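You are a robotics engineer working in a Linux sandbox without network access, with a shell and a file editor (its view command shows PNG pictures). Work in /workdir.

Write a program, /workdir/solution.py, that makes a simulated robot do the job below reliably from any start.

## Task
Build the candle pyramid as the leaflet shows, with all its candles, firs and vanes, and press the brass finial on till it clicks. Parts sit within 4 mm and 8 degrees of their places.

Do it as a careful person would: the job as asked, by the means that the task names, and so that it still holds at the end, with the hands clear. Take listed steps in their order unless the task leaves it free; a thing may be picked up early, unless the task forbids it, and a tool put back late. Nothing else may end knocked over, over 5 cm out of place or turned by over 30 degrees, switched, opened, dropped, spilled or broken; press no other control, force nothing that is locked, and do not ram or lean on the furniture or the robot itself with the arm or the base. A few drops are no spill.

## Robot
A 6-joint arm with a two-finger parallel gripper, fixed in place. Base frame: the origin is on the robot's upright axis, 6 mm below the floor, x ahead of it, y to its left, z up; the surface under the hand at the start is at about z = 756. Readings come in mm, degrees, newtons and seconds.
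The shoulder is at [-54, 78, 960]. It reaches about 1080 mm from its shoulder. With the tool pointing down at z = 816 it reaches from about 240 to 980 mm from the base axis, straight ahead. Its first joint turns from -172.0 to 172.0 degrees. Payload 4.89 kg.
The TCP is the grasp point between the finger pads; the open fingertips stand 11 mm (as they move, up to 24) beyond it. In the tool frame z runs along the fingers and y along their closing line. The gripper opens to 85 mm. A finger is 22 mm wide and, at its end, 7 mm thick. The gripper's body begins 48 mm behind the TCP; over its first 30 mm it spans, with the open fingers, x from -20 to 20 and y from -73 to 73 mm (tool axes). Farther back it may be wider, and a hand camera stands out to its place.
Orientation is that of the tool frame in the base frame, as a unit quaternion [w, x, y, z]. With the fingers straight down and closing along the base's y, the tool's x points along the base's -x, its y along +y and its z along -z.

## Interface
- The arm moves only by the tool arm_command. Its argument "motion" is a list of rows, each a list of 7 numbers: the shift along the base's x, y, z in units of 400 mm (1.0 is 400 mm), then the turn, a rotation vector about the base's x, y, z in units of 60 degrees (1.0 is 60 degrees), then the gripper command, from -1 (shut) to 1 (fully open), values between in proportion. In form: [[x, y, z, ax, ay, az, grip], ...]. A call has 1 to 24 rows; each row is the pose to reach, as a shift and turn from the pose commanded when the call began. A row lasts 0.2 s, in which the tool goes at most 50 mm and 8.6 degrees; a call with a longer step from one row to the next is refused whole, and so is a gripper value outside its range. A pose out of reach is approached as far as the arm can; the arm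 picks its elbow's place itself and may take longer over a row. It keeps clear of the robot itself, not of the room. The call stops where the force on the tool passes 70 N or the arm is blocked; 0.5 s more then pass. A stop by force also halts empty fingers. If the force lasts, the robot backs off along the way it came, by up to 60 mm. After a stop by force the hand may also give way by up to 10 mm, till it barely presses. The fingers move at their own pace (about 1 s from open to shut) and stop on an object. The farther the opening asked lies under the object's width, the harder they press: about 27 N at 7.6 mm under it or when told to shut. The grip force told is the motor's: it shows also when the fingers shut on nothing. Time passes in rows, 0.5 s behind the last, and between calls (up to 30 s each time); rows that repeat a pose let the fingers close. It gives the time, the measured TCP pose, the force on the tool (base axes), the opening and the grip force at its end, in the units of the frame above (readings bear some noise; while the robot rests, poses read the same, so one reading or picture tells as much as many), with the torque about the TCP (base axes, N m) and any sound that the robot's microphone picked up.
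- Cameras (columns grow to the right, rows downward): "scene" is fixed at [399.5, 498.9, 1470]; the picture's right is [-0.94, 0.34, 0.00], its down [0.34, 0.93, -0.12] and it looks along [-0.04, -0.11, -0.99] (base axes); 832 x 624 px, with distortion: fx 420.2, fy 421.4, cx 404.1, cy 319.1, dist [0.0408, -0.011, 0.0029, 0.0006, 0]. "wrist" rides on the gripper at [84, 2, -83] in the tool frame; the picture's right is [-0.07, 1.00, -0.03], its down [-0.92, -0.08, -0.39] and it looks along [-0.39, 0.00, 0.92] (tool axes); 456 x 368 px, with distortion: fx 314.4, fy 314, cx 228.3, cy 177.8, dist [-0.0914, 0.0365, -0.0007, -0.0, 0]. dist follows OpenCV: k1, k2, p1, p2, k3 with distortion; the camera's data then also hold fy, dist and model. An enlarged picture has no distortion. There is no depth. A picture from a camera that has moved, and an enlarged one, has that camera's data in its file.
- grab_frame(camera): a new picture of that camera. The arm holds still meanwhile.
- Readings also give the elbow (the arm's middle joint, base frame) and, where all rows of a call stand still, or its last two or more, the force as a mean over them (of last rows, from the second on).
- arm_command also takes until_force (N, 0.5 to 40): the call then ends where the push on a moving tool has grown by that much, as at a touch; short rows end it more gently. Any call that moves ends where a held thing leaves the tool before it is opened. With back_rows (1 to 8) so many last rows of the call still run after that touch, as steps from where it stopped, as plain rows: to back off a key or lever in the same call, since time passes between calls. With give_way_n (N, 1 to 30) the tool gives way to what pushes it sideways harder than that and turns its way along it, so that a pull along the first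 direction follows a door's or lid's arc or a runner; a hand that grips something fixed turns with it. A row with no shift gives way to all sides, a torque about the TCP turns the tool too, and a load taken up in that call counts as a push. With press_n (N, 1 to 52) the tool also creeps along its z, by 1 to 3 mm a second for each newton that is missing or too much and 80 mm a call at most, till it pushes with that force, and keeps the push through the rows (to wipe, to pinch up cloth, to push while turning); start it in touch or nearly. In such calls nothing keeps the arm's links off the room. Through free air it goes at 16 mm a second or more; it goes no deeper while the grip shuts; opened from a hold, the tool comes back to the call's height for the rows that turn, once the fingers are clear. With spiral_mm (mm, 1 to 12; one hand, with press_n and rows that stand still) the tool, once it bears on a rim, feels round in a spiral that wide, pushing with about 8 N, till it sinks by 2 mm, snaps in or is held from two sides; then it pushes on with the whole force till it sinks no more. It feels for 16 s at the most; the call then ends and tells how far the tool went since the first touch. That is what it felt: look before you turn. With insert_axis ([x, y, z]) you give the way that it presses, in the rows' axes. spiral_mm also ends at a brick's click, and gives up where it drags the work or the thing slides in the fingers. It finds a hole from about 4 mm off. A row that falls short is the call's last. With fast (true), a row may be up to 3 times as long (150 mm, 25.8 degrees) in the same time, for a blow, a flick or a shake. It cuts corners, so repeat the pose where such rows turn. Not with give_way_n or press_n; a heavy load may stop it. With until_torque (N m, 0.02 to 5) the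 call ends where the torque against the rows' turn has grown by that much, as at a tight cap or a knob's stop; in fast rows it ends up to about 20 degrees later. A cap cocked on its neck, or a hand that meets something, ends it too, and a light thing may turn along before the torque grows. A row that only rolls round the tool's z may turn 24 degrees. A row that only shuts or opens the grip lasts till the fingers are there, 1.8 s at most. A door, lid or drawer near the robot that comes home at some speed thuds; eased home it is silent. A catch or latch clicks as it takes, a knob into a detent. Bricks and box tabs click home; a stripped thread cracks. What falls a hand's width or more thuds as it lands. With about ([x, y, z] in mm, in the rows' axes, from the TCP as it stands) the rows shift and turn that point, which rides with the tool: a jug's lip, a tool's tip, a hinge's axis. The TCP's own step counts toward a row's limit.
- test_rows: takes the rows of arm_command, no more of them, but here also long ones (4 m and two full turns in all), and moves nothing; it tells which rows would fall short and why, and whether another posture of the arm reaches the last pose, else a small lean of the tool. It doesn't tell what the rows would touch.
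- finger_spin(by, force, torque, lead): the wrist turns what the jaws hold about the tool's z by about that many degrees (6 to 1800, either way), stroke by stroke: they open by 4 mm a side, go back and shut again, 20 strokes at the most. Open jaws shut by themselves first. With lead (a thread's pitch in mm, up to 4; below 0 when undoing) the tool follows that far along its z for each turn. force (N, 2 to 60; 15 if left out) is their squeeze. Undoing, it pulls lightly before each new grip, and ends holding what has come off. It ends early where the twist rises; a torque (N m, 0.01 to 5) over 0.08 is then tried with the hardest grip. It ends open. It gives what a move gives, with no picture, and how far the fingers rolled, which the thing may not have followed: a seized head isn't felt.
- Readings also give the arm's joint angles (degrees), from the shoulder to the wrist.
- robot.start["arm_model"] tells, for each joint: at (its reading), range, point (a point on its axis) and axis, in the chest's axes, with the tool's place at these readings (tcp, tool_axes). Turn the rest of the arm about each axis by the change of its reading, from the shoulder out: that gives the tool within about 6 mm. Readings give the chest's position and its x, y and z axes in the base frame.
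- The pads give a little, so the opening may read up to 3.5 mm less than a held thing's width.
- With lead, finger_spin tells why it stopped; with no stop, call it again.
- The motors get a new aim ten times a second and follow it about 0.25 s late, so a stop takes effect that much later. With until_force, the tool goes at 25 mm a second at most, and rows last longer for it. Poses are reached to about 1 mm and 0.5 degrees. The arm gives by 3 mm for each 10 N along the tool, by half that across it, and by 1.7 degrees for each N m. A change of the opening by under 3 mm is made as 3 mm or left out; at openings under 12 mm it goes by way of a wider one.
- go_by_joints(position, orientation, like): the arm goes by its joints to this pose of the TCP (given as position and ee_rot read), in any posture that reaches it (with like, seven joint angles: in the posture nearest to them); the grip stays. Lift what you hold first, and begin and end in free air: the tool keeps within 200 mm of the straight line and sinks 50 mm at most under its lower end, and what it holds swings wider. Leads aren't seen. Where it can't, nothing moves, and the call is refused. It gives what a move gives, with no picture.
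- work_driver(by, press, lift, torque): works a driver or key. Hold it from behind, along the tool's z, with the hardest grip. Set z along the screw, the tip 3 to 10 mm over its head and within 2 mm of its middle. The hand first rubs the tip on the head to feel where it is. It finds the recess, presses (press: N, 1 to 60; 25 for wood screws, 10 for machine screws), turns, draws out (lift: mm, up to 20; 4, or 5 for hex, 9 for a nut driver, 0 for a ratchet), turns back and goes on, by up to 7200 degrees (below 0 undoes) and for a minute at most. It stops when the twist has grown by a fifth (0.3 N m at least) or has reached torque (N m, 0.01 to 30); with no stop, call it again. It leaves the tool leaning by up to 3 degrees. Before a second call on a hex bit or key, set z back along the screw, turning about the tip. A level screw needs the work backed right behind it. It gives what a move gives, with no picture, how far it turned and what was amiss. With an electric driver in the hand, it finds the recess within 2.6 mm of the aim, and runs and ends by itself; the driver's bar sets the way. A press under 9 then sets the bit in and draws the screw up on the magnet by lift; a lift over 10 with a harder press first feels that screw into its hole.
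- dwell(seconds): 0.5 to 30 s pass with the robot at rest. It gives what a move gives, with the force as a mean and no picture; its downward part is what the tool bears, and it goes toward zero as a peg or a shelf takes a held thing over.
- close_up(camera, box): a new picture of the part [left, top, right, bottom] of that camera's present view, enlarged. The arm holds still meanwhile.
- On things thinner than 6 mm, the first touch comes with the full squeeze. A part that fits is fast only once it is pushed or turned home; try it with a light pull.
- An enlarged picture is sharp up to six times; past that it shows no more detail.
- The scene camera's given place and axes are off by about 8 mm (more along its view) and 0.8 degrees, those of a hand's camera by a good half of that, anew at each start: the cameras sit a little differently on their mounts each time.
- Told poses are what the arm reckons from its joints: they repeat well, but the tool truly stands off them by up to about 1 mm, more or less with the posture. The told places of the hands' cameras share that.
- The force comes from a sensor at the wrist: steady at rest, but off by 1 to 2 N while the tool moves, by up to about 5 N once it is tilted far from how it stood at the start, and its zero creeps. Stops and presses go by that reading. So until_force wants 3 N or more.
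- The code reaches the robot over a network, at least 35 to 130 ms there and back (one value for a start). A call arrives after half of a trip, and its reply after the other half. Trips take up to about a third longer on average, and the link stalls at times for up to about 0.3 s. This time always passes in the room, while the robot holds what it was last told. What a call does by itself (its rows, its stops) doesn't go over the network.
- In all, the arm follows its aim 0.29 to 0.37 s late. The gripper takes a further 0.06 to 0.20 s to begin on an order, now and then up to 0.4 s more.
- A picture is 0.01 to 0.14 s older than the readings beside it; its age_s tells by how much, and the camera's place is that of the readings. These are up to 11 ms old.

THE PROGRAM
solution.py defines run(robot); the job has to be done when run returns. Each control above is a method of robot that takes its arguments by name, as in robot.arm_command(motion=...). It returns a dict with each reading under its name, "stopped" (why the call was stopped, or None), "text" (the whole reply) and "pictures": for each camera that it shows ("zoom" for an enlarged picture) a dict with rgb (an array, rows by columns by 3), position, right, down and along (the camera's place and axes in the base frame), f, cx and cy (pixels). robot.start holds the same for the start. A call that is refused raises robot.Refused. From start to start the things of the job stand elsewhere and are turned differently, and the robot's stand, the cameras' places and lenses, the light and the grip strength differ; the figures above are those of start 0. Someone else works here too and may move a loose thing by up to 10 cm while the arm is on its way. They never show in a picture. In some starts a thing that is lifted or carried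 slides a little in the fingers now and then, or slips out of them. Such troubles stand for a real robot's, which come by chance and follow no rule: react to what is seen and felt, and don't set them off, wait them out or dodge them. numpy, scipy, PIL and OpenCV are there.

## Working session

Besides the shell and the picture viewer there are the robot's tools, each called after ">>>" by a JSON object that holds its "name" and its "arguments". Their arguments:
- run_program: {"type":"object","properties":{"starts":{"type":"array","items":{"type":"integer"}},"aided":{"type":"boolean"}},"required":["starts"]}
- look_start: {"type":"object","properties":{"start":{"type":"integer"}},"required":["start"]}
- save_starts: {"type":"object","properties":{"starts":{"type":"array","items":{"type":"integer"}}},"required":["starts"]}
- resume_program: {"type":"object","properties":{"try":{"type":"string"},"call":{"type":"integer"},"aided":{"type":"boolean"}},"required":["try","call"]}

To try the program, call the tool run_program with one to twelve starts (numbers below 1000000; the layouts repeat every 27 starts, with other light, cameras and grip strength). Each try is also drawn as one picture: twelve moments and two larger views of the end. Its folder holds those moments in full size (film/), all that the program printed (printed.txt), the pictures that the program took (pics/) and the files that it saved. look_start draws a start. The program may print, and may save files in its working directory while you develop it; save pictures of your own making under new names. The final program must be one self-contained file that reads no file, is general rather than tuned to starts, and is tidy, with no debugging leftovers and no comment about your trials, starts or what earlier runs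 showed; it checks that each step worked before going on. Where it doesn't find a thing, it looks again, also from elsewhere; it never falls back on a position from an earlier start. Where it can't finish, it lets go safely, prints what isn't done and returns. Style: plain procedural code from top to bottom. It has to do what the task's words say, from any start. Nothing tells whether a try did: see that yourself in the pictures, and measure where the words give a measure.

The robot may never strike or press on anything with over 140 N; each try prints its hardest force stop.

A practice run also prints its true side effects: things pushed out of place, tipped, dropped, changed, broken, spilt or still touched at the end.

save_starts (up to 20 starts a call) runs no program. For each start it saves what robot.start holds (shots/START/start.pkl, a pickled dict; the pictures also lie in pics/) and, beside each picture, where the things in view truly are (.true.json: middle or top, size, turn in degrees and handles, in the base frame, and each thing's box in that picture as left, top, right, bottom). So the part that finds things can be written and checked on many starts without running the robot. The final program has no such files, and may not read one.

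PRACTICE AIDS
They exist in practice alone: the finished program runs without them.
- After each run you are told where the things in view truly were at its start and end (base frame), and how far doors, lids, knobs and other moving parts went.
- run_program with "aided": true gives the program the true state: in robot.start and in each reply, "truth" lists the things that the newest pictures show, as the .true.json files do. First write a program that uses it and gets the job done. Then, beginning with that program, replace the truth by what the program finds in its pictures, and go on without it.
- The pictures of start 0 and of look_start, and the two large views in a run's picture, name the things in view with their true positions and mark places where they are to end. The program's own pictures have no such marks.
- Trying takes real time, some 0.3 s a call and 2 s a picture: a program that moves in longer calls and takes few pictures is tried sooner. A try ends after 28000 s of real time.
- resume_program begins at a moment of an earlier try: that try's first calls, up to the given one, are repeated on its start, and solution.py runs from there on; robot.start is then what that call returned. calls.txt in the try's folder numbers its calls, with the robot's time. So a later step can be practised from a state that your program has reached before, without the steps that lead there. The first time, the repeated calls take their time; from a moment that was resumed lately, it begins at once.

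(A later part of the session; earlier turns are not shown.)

```bash
cd /workdir && ls -la . src dev runs && cat src/10_basics.py src/30_robot.py src/50_survey.py
```

```text
.:
total 40
drwxr-xr-x  8 agent agent 4096 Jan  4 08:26 .
drwxr-xr-x 22 root  root  4096 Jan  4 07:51 ..
drwxr-xr-x  3 agent agent 4096 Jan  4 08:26 dev
drwxr-xr-x  2 agent agent 4096 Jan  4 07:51 pics
drwxr-xr-x  7 agent agent 4096 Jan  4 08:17 runs
drwxr-xr-x 36 agent agent 4096 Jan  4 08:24 shots
-rw-r--r--  1 agent agent 1572 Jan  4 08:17 solution.py
drwxr-xr-x  2 agent agent 4096 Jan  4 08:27 src
drwxr-xr-x  3 agent agent 4096 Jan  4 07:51 start0

dev:
total 24708
drwxr-xr-x 3 agent agent    4096 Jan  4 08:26 .
drwxr-xr-x 8 agent agent    4096 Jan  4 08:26 ..
drwxr-xr-x 2 agent agent    4096 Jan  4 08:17 __pycache__
-rw-r--r-- 1 agent agent 3061410 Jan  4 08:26 a.png
-rw-r--r-- 1 agent agent 2907774 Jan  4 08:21 b.png
-rw-r--r-- 1 agent agent    3119 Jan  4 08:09 ba.py
-rw-r--r-- 1 agent agent      17 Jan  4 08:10 fy
-rw-r--r-- 1 agent agent     553 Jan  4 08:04 mont.py
-rw-r--r-- 1 agent agent    1670 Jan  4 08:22 ortho.py
-rw-r--r-- 1 agent agent    1628 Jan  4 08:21 rect.py
-rw-r--r-- 1 agent agent     929 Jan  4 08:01 sheet.py
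-rw-r--r-- 1 agent agent 4018792 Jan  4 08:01 sheet_scene_0.png
-rw-r--r-- 1 agent agent 4251686 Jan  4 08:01 sheet_scene_18.png
-rw-r--r-- 1 agent agent 4140062 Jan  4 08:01 sheet_scene_9.png
-rw-r--r-- 1 agent agent 3024853 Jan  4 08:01 sheet_wrist_0.png
-rw-r--r-- 1 agent agent 3027477 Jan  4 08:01 sheet_wrist_12.png
-rw-r--r-- 1 agent agent  801332 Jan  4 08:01 sheet_wrist_24.png
-rw-r--r-- 1 agent agent     820 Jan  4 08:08 show.py
-rw-r--r-- 1 agent agent     622 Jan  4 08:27 t_mat.py
-rw-r--r-- 1 agent agent    3442 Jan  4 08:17 x.py

runs:
total 28
drwxr-xr-x 7 agent agent 4096 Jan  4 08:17 .
drwxr-xr-x 8 agent agent 4096 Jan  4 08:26 ..
drwxr-xr-x 3 agent agent 4096 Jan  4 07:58 002_start1
drwxr-xr-x 4 agent agent 4096 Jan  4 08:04 004_start0
drwxr-xr-x 4 agent agent 4096 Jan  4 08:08 005_start0
drwxr-xr-x 4 agent agent 4096 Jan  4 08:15 006_start0
drwxr-xr-x 4 agent agent 4096 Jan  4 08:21 007_start0

src:
total 24
drwxr-xr-x 2 agent agent 4096 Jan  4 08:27 .
drwxr-xr-x 8 agent agent 4096 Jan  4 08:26 ..
-rw-r--r-- 1 agent agent 5120 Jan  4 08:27 10_basics.py
-rw-r--r-- 1 agent agent 3939 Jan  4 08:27 30_robot.py
-rw-r--r-- 1 agent agent 1995 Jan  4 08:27 50_survey.py
"""Builds the candle pyramid: finds every part with the hand camera, plans a grasp, fits it and checks it."""
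import itertools

import cv2
import numpy as np
from scipy.optimize import least_squares
from scipy.spatial.transform import Rotation

# Lengths are in mm and angles in degrees. A pose is a 4 x 4 matrix.
X, Y, Z = np.eye(3)
S = {}  # what is known of the robot and the work


# ---------------------------------------------------------------- poses

def shift(x=0.0, y=0.0, z=0.0):
    pose = np.eye(4)
    pose[:3, 3] = x, y, z
    return pose


def turn(vector):
    pose = np.eye(4)
    pose[:3, :3] = cv2.Rodrigues(np.radians(vector))[0]
    return pose


def inv(pose):
    return np.linalg.inv(pose)


def carry(pose, points):
    return np.asarray(points) @ pose[:3, :3].T + pose[:3, 3]


def norm(vectors):
    return np.sqrt((np.asarray(vectors) ** 2).sum(-1))


def unit(vectors):
    return vectors / np.maximum(norm(vectors), 1e-9)[..., None]


def wrap(angle, period=360):
    return (angle + period / 2) % period - period / 2


def bearing(vector):
    return np.degrees(np.arctan2(vector[1], vector[0]))


def angle_between(a, b):
    return np.degrees(np.arccos(np.clip((unit(a) * unit(b)).sum(-1), -1, 1)))


def turn_between(a, b):
    return Rotation.from_matrix(b[:3, :3] @ a[:3, :3].T).as_rotvec(degrees=True)


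def turn_about(point, vector):
    return shift(*point) @ turn(vector) @ shift(*-np.asarray(point))


def level(pose):
    """The pose with the same place and heading, stood upright."""
    return shift(*pose[:3, 3]) @ turn(Z * bearing(pose[:3, 0]))


def line(a, b, step=45.0):
    """Poses from a (left out) straight to b, no farther apart than one row may go."""
    way, twist = b[:3, 3] - a[:3, 3], turn_between(a, b)
    count = int(max(1, np.ceil(norm(way) / step), np.ceil(norm(twist) / 8)))
    return [shift(*way * t) @ turn_about(a[:3, 3], twist * t) @ a for t in np.arange(1, count + 1) / count]


# ---------------------------------------------------------------- the arm's geometry

def read_arm(start):
    model = start["arm_model"]
    point, axis = np.array(model["point"]), np.array(model["axis"])
    S["shoulder"] = point[0] + start["chest position"]
    S["offset"] = (point[5] - point[0]) @ axis[1]
    S["upper"], S["fore"] = norm(np.cross(point[[3, 4]] - point[[1, 3]], axis[1]))
    S["wrist"] = abs((point[6] - point[5]) @ axis[5])
    S["hand"] = (np.array(model["tcp"]) - point[5]) @ axis[6]
    S["limits"] = np.delete(model["range"], 2, axis=0)


def posture(poses):
    """Joint angles for tool poses (elbow up), the stretch that the arm has to spare, and the wrist's axes."""
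    poses = np.asarray(poses).reshape(-1, 4, 4)
    x, z = poses[:, :3, 0], poses[:, :3, 2]
    centre = poses[:, :3, 3] - S["hand"] * z - S["shoulder"]
    pan = np.arctan2(centre[:, 1], centre[:, 0]) - np.arcsin(np.minimum(1, S["offset"] / norm(centre[:, :2])))
    ahead = np.c_[np.cos(pan), np.sin(pan), 0 * pan]
    side = np.cross(Z, ahead)
    link = unit(np.cross(side, z))
    joint = centre + S["wrist"] * link
    out, up = (joint * ahead).sum(1), joint[:, 2]
    span, a, b = np.hypot(out, up), S["upper"], S["fore"]
    elbow = np.arccos(np.clip((span ** 2 - a * a - b * b) / (2 * a * b), -1, 1))
    lift = np.arctan2(out, up) - np.arctan2(b * np.sin(elbow), a + b * np.cos(elbow))
    bend = lift + elbow - np.arctan2(link[:, 2], -(link * ahead).sum(1))
    swing = np.arccos(np.clip((side * z).sum(1), -1, 1))
    roll = np.arctan2((np.cross(link, x) * z).sum(1), (link * x).sum(1))
    return np.degrees(np.c_[pan, lift, elbow, bend, swing, roll]), a + b - span, side, link


def pose_at(joints):
    pan, lift, elbow, bend, swing, roll = joints
    return (shift(*S["shoulder"]) @ turn(Z * pan) @ turn(Y * lift) @ shift(0, S["offset"], S["upper"])
            @ turn(Y * elbow) @ shift(z=S["fore"]) @ turn(-Y * bend) @ shift(x=S["wrist"])
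            @ turn(X * (90 - swing)) @ turn(Y * 180) @ turn(Z * roll) @ shift(z=S["hand"]))


def reachable(poses, spare=1.0):
    joints, stretch, _, _ = posture(poses)
    inside = ((joints > S["limits"][:, 0] + 2) & (joints < S["limits"][:, 1] - 2)).all(1)
    unfolded = (joints[:, 2] < 152) & (joints[:, 1] > -40) & (abs(joints[:, 4] - 90) < 65)
    return inside & unfolded & (stretch >= spare)


def drawn_in(pose, spare):
    """The pose, moved level toward the robot as far as it takes to leave that much stretch to spare."""
    for _ in range(12):
        short = spare - posture(pose)[1][0]
        if short < 0.02:
            break
        pose = shift(*unit((S["shoulder"] - pose[:3, 3])[:2]) * short) @ pose
    return pose


def sweep(a, b):
    """Poses from a (left out) to b with all joints turning evenly."""
    first, last = posture([a, b])[0]
    fine = np.array([pose_at(first + (last - first) * t) for t in np.linspace(0, 1, 13)])
    pace = max(max(norm(q[:3, 3] - p[:3, 3]) / 45, norm(turn_between(p, q)) / 7.8) for p, q in zip(fine, fine[1:]))
    count = max(1, int(np.ceil(12 * pace)))
    return [pose_at(first + (last - first) * t) for t in np.arange(1, count) / count] + [b]


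# ---------------------------------------------------------------- moving and taking pictures

def note(reply):
    tool = shift(*reply["position"])
    tool[:3, :3] = Rotation.from_quat(np.roll(reply["ee_rot"], -1)).as_matrix()
    S.update(tool=tool, width=reply["grip_width"])
    return reply


def follow(path, rest=1, **options):
    """Moves the tool through the poses. The reply's "stopped" says why, if it did not get to the end."""
    path = list(path) + [path[-1]] * rest
    for part in np.array_split(np.array(path), -(-len(path) // 24)):
        here = S["tool"]
        rows = [[*(pose[:3, 3] - here[:3, 3]) / 400, *turn_between(here, pose) / 60, S["grip"] / 42.5 - 1]
                for pose in part]
        reply = note(S["robot"].arm_command(motion=np.round(rows, 7).tolist(), **options))
        if "out of reach" in reply["text"]:
            reply["stopped"] = reply["stopped"] or "out of reach"
        if reply["stopped"]:
            break
    return reply


def set_grip(opening, rest=1):
    S["grip"] = float(np.clip(opening, 0, 85))
    return follow([S["tool"]], rest)


def camera_pose(picture):
    pose = shift(*picture["position"])
    pose[:3, :3] = Rotation.from_matrix(np.c_[picture["right"], picture["down"], picture["along"]]).as_matrix()
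    return pose


def snap(points=None, margin=0.0, camera="wrist"):
    """A picture without distortion, enlarged to show the points and a margin (mm) round them."""
    lens = S["lenses"][camera]
    size = np.array(lens["rgb"].shape[1::-1], float)
    low, high = 0 * size, size
    if points is not None:
        local = carry(inv(S["tool"] @ S["mount"]), points)
        depth = np.maximum(local[:, 2:], 30)
        flat = np.clip(local[:, :2] / depth, -1.2, 1.2)
        spots = flat * (1 + lens["dist"][0] * norm(flat)[:, None] ** 2) * lens["f"] + [lens["cx"], lens["cy"]]
        pad = margin * lens["f"] / depth
        low, high = np.clip((spots - pad).min(0), 0, size), np.clip((spots + pad).max(0), 0, size)
        half = size * max(((high - low) / size).max(), 1 / 6) / 2
        middle = np.clip((low + high) / 2, half, size - half)
        low, high = middle - half, middle + half
    picture = S["robot"].close_up(camera=camera, box=[int(round(k)) for k in (*low, *high)])["pictures"]["zoom"]
    view = {"rgb": picture["rgb"], "f": picture["f"], "centre": np.array([picture["cx"], picture["cy"]]),
            "eye": camera_pose(picture)}
    if camera == "wrist":
        tool = view["eye"] @ inv(S["told mount"])
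        view.update(tool=tool, eye=tool @ S["mount"], width=S["width"])
    return view


def project(view, points):
    local = carry(inv(view["eye"]), points)
    return local[..., :2] / np.maximum(local[..., 2:], 1) * view["f"] + view["centre"], local[..., 2]


def in_picture(view, spots, border=3):
    return ((spots > border) & (spots < np.array(view["rgb"].shape[1::-1]) - 1 - border)).all(-1)


def sample(image, spots):
    """The image's values at an array of pixel places with two leading axes."""
    return cv2.remap(image, spots.astype(np.float32), None, cv2.INTER_LINEAR, borderMode=cv2.BORDER_REPLICATE)


def pointing_down(yaw):
    return turn(Z * yaw) @ turn(Y * 180)


def viewpoint(target, distance, yaw, lean=(0, 0)):
    """A tool pose from which the hand camera has the target in its free upper middle; it leans out where need be."""
    ray = S["mount"][:3, :3] @ unit(np.array([0, -0.12, 1]))
    upright = pointing_down(yaw) @ turn([*lean, 0])
    sight = upright[:3, :3] @ ray
    eye = target - sight * distance
    for _ in range(30):
        wanted = unit(target - eye)
        tool = turn(unit(np.cross(sight, wanted)) * angle_between(sight, wanted)) @ upright
        tool[:3, 3] = eye - carry(tool, S["mount"][:3, 3])
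        short = 20 - posture(tool)[1][0]
        if short < 2:
            break
        eye = eye + unit((S["shoulder"] - eye) * [1, 1, 0]) * short * 0.6
    return tool


# ---------------------------------------------------------------- surveying the table

TABLE_HEIGHT = 756.0  # roughly; the pictures give the true one


def mat_guesses(view):
    """Poses where an orange plate lies in a blue mat on a table that is not blue, the likeliest first."""
    cell, cells = 8.0, np.arange(-140, 141)
    ground = np.stack([*np.meshgrid(cells * cell, cells * cell), np.full((len(cells),) * 2, TABLE_HEIGHT + 12)], -1)
    spots, _ = project(view, ground)
    colour = sample(view["rgb"], spots) + np.float32(8)
    seen = (in_picture(view, spots) & (norm(ground[..., :2]) > 220)).astype(np.float32)
    blue = np.clip(np.log(colour[..., 2] / colour[..., 0]), -1.0, 0.3) * seen
    x, y = np.meshgrid(*[np.arange(-52, 53) * cell] * 2)
    guesses = []
    for yaw in range(-180, 180, 3):
        cos, sin = np.cos(np.radians(yaw)), np.sin(np.radians(yaw))
        u, v = x * cos + y * sin, y * cos - x * sin
        mat, plate = np.maximum(abs(u) - 330, abs(v) - 148), np.maximum(abs(u - 10) - 105, abs(v - 42) - 62)
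        means = []
        for zone in (plate < -8, (plate > 12) & (plate < 45), (mat < 0) & (plate > 12), (mat > 5) & (mat < 35)):
            kernel = (zone / zone.sum()).astype(np.float32)
            share = cv2.filter2D(seen, -1, kernel, borderType=cv2.BORDER_CONSTANT)
            mean = cv2.filter2D(blue, -1, kernel, borderType=cv2.BORDER_CONSTANT) / np.maximum(share, 0.01)
            means.append(np.where(share > 0.45, mean, np.nan))
        score = np.nan_to_num(np.maximum(means[1] - means[0], 0) * np.maximum(means[2] - means[3], 0))
        best = np.unravel_index(score.argmax(), score.shape)
        guesses.append((np.sqrt(score[best]), shift(*ground[best] - 4 * Z) @ turn(Z * yaw)))
    distinct = []
    for score, pose in sorted(guesses, key=lambda guess: -guess[0]):
        if score > 0.2 and all(norm(pose[:3, 3] - other[:3, 3]) > 200 for _, other in distinct):
            distinct.append((score, pose))
    return distinct
```

```bash
cd /workdir && cat dev/x.py dev/show.py dev/mont.py dev/ba.py dev/t_mat.py; cat solution.py | head -80
```

```text
"""experiment helpers"""
import numpy as np, pickle, os, time, cv2
from scipy.spatial.transform import Rotation as Ro
S={}
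def quat(q): return Ro.from_quat([q[1],q[2],q[3],q[0]])
def down(yaw,pitch=0,roll=0): return Ro.from_euler('z',yaw,degrees=True)*Ro.from_euler('x',roll,degrees=True)*Ro.from_euler('y',180+pitch,degrees=True)
def init(robot,g=1):
    S.update(robot=robot,p=np.array(robot.start['position']),R=quat(robot.start['ee_rot']),g=g,last=robot.start,log=[],t0=time.time())
    r=robot.grab_frame(camera='wrist'); w=r['pictures']['wrist']; S['w']=w
    S['cR']=S['R'].inv().as_matrix()@np.c_[w['right'],w['down'],w['along']]; S['cp']=S['R'].inv().apply(w['position']-S['p'])
def go(p=None,R=None,g=None,hold=0,step=45,**kw):
    p=S['p'] if p is None else np.array(p,float); R=S['R'] if R is None else R
    if g is not None: S['g']=g
    while True:
        d=p-S['p']; rv=(R*S['R'].inv()).as_rotvec(degrees=True)
        n=int(max(1,np.ceil(np.linalg.norm(d)/step),np.ceil(np.linalg.norm(rv)/8)))
        m=min(n,24-hold)
        rows=[list(d*k/n/400)+list(rv*k/n/60)+[S['g']] for k in range(1,m+1)]
        r=S['robot'].arm_command(motion=rows+rows[-1:]*hold,**kw)
        S['p']=S['p']+d*m/n; S['R']=Ro.from_rotvec(rv*m/n,degrees=True)*S['R']
        S['last']=r
        if r['stopped'] or 'press_n' in kw or 'out of reach' in r['text']:
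            S['p']=np.array(r['position'])
            if 'out of reach' in r['text'] or 'measured one' in r['text']: S['R']=quat(r['ee_rot']); print('!!',r['text'][-200:])
            break
        if m==n: break
    return r
def width(w): return w/42.5-1
def brief(r,tag=''): print(tag,'t',r['time'],'p',r['position'],'cmd',S['p'].round(1),'F',r['force'],'T',r['torque'],'w',r['grip_width'],r['grasp_force'],'stop',r['stopped'],{k:v for k,v in r.items() if k not in ('stopped', 'text', 'time', 'position', 'ee_rot', 'force', 'torque', 'grip_width', 'grasp_force', 'joint angles', 'elbow', "joints allow a turn about the tool's z of", 'chest position', 'chest axes', 'truth', 'pictures')})
def keep(tag,p,r):
    p=dict(p); p['tag']=tag; p['truth']=r.get('truth'); p['read']={k:v for k,v in S['last'].items() if k not in('pictures','truth')}; p['cmd']=(S['p'].copy(),S['R'].as_matrix())
    S['log'].append(p); return p
def frame(tag='',cam='wrist'):
    r=S['robot'].grab_frame(camera=cam); return keep(tag,r['pictures'][cam],r)
def proj(w,C,Rc,X):
    x=(np.atleast_2d(X)-C)@Rc
    K=np.array([[w['f'],0,w['cx']],[0,w['fy'],w['cy']],[0,0,1]])
    return cv2.projectPoints(x,np.zeros(3),np.zeros(3),K,np.array(w['dist']))[0][:,0],x[:,2]
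def zoom(X,size,tag='',cam='wrist'):
    if cam=='wrist':
        w=S['w']; C=S['p']+S['R'].apply(S['cp']); Rc=S['R'].as_matrix()@S['cR']
    else:
        if 'sc' not in S: S['sc']=frame('scene','scene')
        w=S['sc']; C=w['position']; Rc=np.c_[w['right'],w['down'],w['along']]
    uv,z=proj(w,C,Rc,np.array(X,float)); H,W=w['rgb'].shape[:2]
    h=min(H,size*w['f']/z[0])/2; b=h*W/H
    u=np.clip(uv[0,0],b,W-b); v=np.clip(uv[0,1],h,H-h)
    r=S['robot'].close_up(camera=cam,box=[int(u-b),int(v-h),int(u+b),int(v+h)])
    return keep(tag,r['pictures']['zoom'],r)
def aim(X,R,dist,up=0.15,hold=2):
    ray=S['cR']@np.array([0,-up,1.]); ray/=np.linalg.norm(ray)
    return np.array(X,float)-R.apply(S['cp']+ray*dist)
def done():
    pickle.dump({'log':S['log'],'cR':S['cR'],'cp':S['cp']},open('log.pkl','wb')); print('real',time.time()-S['t0'])
import sys,pickle,numpy as np,glob
from PIL import Image,ImageDraw
# show.py run cols scale idx...
d=glob.glob(f'/workdir/runs/{int(sys.argv[1]):03d}_*')[0]
L=pickle.load(open(d+'/log.pkl','rb'))['log']
cols,sc=int(sys.argv[2]),float(sys.argv[3]); ix=[]
for a in sys.argv[4:]:
    ix+= list(range(int(a.split('-')[0]),int(a.split('-')[1])+1)) if '-' in a else [int(a)]
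ix=[i for i in ix if i<len(L)]
ims=[Image.fromarray(L[i]['rgb']) for i in ix]
ims=[i.resize((int(456*sc),int(i.height*sc*456/i.width)),Image.LANCZOS) for i in ims]
w=max(i.width for i in ims);h=max(i.height for i in ims)
M=Image.new('RGB',(w*cols,h*((len(ims)+cols-1)//cols)))
for k,i in enumerate(ims):
    ImageDraw.Draw(i).text((3,3),f"{ix[k]} {L[ix[k]]['tag']}",fill=(255,0,0))
    M.paste(i,(w*(k%cols),h*(k//cols)))
M.save('/workdir/dev/a.png')
import sys,numpy as np
from PIL import Image,ImageDraw
# mont.py out cols scale files...
out,cols,sc=sys.argv[1],int(sys.argv[2]),float(sys.argv[3]); fs=sys.argv[4:]
ims=[Image.open(f).convert('RGB') for f in fs]
ims=[i.resize((int(i.width*sc),int(i.height*sc)),Image.LANCZOS) for i in ims]
w=max(i.width for i in ims);h=max(i.height for i in ims)
M=Image.new('RGB',(w*cols,h*((len(ims)+cols-1)//cols)))
for k,i in enumerate(ims):
    ImageDraw.Draw(i).text((3,3),fs[k].split('/')[-1],fill=(255,0,0))
    M.paste(i,(w*(k%cols),h*(k//cols)))
M.save(out)
import pickle,numpy as np,cv2,sys,time,itertools
from scipy.spatial.transform import Rotation as Ro
from scipy.optimize import least_squares
np.set_printoptions(suppress=True,linewidth=200)
D=pickle.load(open(sys.argv[1]+'/log.pkl','rb')); L=D['log']; cR,cp=D['cR'],D['cp']
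AM=pickle.load(open('shots/%s/start.pkl'%sys.argv[1].split('start')[1],'rb'))['arm_model']
def chain(q):
    R=np.eye(3);t=np.zeros(3);out=[]
    for k in (0,1,3,4,5,6):
        a=np.array(AM['axis'][k]);p=np.array(AM['point'][k])+[0,0,960]
        out.append((R@a,R@p+t))
        r=Ro.from_rotvec(a*np.radians(q[k]-AM['at'][k])).as_matrix()
        t=t+R@(p-r@p);R=R@r
    return np.array(out)
V=[p for p in L if p['tag']=='calz']
sift=cv2.SIFT_create(3000,contrastThreshold=0.01,enable_precise_upscale=True)
F=[]
for p in V:
    k,d=sift.detectAndCompute(cv2.cvtColor(p['rgb'],cv2.COLOR_RGB2GRAY),None)
    uv=np.array([a.pt for a in k]); F.append((np.c_[(uv-[p['cx'],p['cy']])/p['f'],np.ones(len(uv))],d))
Rs=np.array([np.c_[p['right'],p['down'],p['along']] for p in V]); Cs=np.array([p['position'] for p in V]); fs=np.array([p['f'] for p in V])
CH=np.array([chain(p['read']['joint angles']) for p in V])
I=[];J=[];A=[];B=[]
for i,j in itertools.combinations(range(len(V)),2):
    m=[a for a,b in cv2.BFMatcher().knnMatch(F[i][1],F[j][1],k=2) if a.distance<0.7*b.distance][:150]
    if len(m)<15: continue
    I+=[i]*len(m);J+=[j]*len(m);A+=[F[i][0][a.queryIdx] for a in m];B+=[F[j][0][a.trainIdx] for a in m]
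I,J,A,B=map(np.array,(I,J,A,B))
def res(x,per=None,off=(0,0),full=False,dq=None):
    R=Rs@Ro.from_rotvec(x[:3]/100).as_matrix(); C=Cs+Rs@cR.T@x[3:6]
    if dq is not None:
        w=CH[:,:,0]*dq[None,:,None]/1000
        C=C+np.cross(w,C[:,None]-CH[:,:,1]).sum(1); R=Ro.from_rotvec(w.sum(1)).as_matrix()@R
    if per is not None: C=C+per[:,3:]; R=Ro.from_rotvec(per[:,:3]/1000).as_matrix()@R
    o=np.r_[off,0]
    a=np.einsum('nij,nj->ni',R[I],A+o/fs[I,None]);b=np.einsum('nij,nj->ni',R[J],B+o/fs[J,None])
    n=np.cross(a,b); nn=np.linalg.norm(n,axis=1); d=C[J]-C[I]
    t=(np.cross(d,b)*n).sum(1)/nn**2
    if full: return C[I]+a*t[:,None]
    return (n*d).sum(1)/np.sqrt((np.cross(d,a)**2).sum(1)+(np.cross(d,b)**2).sum(1))*500
X=res(np.zeros(6),full=True); ok=(abs(res(np.zeros(6)))<20)&(abs(X[:,2]-775)<40)
I,J,A,B=I[ok],J[ok],A[ok],B[ok]
s=least_squares(res,np.zeros(6),loss='cauchy',f_scale=0.5); r=res(s.x); x0=s.x
ok=abs(r)<2.5;I,J,A,B=I[ok],J[ok],A[ok],B[ok]
print(len(r),s.x.round(2),np.median(abs(r)))
n=len(V)
s=least_squares(lambda x:np.r_[res(x,dq=x[6:12],off=x[12:]),x[6:]*0.3],np.r_[x0,np.zeros(8)],loss='soft_l1',f_scale=0.3); print('joints',s.x.round(2),np.median(abs(s.fun)))
for wr in (30,0.5):
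  s=least_squares(lambda x:np.r_[np.arcsinh(res(x,x[8:].reshape(n,6),off=x[6:8])*3)/3,(x[8:].reshape(n,6)*[wr,wr,wr,1,1,1]).ravel()],np.r_[x0,0,0,np.zeros(6*n)])
  print(wr,s.x[:8].round(2),np.median(abs(s.fun)))
  print(s.x[8:].reshape(n,6).round(2))
X=res(s.x,s.x[8:].reshape(n,6),full=True,off=s.x[6:8]); h,e=np.histogram(X[:,2],np.arange(750,790,1)); print({a:b for a,b in zip(e.tolist(),h.tolist()) if b>20})
import glob
for f in sorted(glob.glob('src/*.py')): exec(open(f).read())
import pickle,json,time
for s in list(range(31))+[56,57]:
    d=pickle.load(open(f'shots/{s}/start.pkl','rb')); p=d['pictures']['scene']
    K=np.array([[p['f'],0,p['cx']],[0,p.get('fy',p['f']),p['cy']],[0,0,1]])
    v=dict(rgb=cv2.undistort(p['rgb'],K,p['dist']),f=p['f'],centre=K[:2,2],eye=camera_pose(p))
    tr=json.load(open(f'shots/{s}/pics/000_scene.true.json'))['things']; t=time.time()
    print(s,wrap(tr[-1]['yaw'],180),[(round(float(a),2),*T[:2,3].tolist(),round(bearing(T[:3,0]))) for a,T in mat_guesses(v)][:2],round(time.time()-t,1))
import sys; sys.path.insert(0,'/workdir/dev')
from x import *
def run(robot):
    init(robot)
    H=np.array([400,490,1200.])
    for w in (85,40,10):
        R2=down(70,-90); go(H+R2.apply([0,0,50]),R2,width(w),hold=5); zoom(H,200,'hand%d'%w,'scene'); frame('hand')
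    R2=R2*Ro.from_euler('z',90,degrees=True); go(H+R2.apply([0,0,50]),R2,hold=3); zoom(H,230,'handside','scene')
    T={'fir':([778,179],767,77,40,22,5,70),'shaft':([799,231],852,-103,35,9,45,165),'pillar':([812,286],858,-103,35,17,55,150),
       'hub':([535,257],766,0,80,60,15,90),'vane':([315,335],778,-13,28,10,20,110),'finial':([682,192.5],759,39.5,34,16,17,60)}
    for n,(xy,z,yaw,op,w,dz,sz) in T.items():
        R=down(yaw); z=z+(20 if n=='hub' else 24)
        go([*xy,1020],R,width(op)); go([*xy,z+60],hold=2); r=go([*xy,z],until_force=8); brief(r,n)
        r=go(g=width(max(0,w-8)),hold=3); brief(r)
        p0=S['p'].copy(); zoom(S['p']-[0,0,dz],sz*.8,n)
        go(p0+[0,0,30],step=8); r=go([*xy,1050],hold=3); brief(r)
        zoom(S['p']-[0,0,dz],sz*.8,n)
        for pitch,spin in((-90,0),(-90,90),(-90,180),(-125,0)):
            R2=down(70,pitch)*Ro.from_euler('z',spin,degrees=True)
            if spin and n not in('vane','finial'): continue
            if pitch<-90 and n in('vane','finial'): go(None,down(70,-90)*Ro.from_euler('z',60,degrees=True))
            r=go(H-R2.apply([0,0,dz]),R2,hold=3)
            zoom(H,sz,n,'scene')
        go([*xy,1050],R); go(p0+[0,0,25],hold=2); r=go(p0,until_force=6); brief(r,'back')
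        go(g=width(op),hold=2); go([*xy,1020])
    done()
```

View /workdir/start0/pics/000_scene.png

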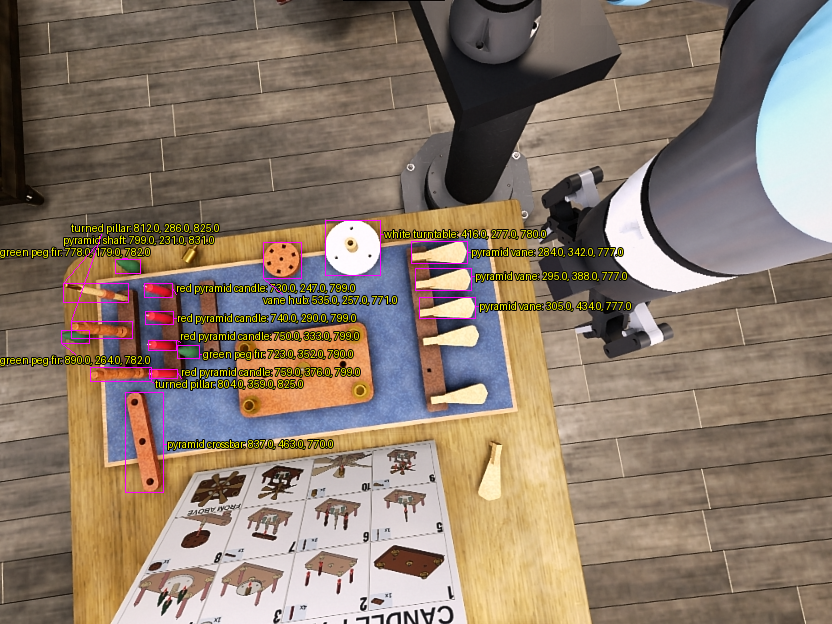

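```bash
cd /workdir && python3 dev/show.py 5 6 0.7 24-47 && cp dev/a.png dev/b.png && python3 dev/show.py 5 6 0.7 48-71 && python3 -c "
import pickle
L=pickle.load(open('runs/005_start0/log.pkl','rb'))['log']
print([(i,p['tag']) for i,p in enumerate(L)])
"; ls runs/004_start0 runs/004_start0/pics | head -80
```

```text
[(0, 'cal'), (1, 'calz'), (2, 'cal'), (3, 'calz'), (4, 'cal'), (5, 'calz'), (6, 'cal'), (7, 'calz'), (8, 'cal'), (9, 'calz'), (10, 'cal'), (11, 'calz'), (12, 'cal'), (13, 'calz'), (14, 'cal'), (15, 'calz'), (16, 'cal'), (17, 'calz'), (18, 'cal'), (19, 'calz'), (20, 'cal'), (21, 'calz'), (22, 'cal'), (23, 'calz'), (24, 'candle'), (25, 'candle'), (26, 'candle'), (27, 'turn'), (28, 'turn'), (29, 'turn'), (30, 'fir'), (31, 'fir'), (32, 'fir'), (33, 'shaft'), (34, 'shaft'), (35, 'shaft'), (36, 'shaft'), (37, 'shaft'), (38, 'shaft'), (39, 'shaft'), (40, 'shaft'), (41, 'shaft'), (42, 'shaft'), (43, 'shaft'), (44, 'shaft'), (45, 'pillar'), (46, 'pillar'), (47, 'pillar'), (48, 'pillar'), (49, 'pillar'), (50, 'pillar'), (51, 'pillar'), (52, 'pillar'), (53, 'pillar'), (54, 'pillar'), (55, 'pillar'), (56, 'pillar'), (57, 'hub'), (58, 'hub'), (59, 'hub'), (60, 'vane'), (61, 'vane'), (62, 'vane'), (63, 'vane'), (64, 'finial'), (65, 'finial'), (66, 'finial'), (67, 'finial'), (68, 'bar'), (69, 'bar'), (70, 'bar')]
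runs/004_start0:
calls.txt
film
film.png
pics
printed.txt
solution.py

runs/004_start0/pics:
000_scene.json
000_scene.png
000_wrist.json
000_wrist.png
002_wrist.json
002_wrist.png
003_zoom.json
003_zoom.png
004_zoom.json
004_zoom.png
005_zoom.json
005_zoom.png
006_zoom.json
006_zoom.png
007_zoom.json
007_zoom.png
008_zoom.json
008_zoom.png
009_zoom.json
009_zoom.png
010_zoom.json
010_zoom.png
```

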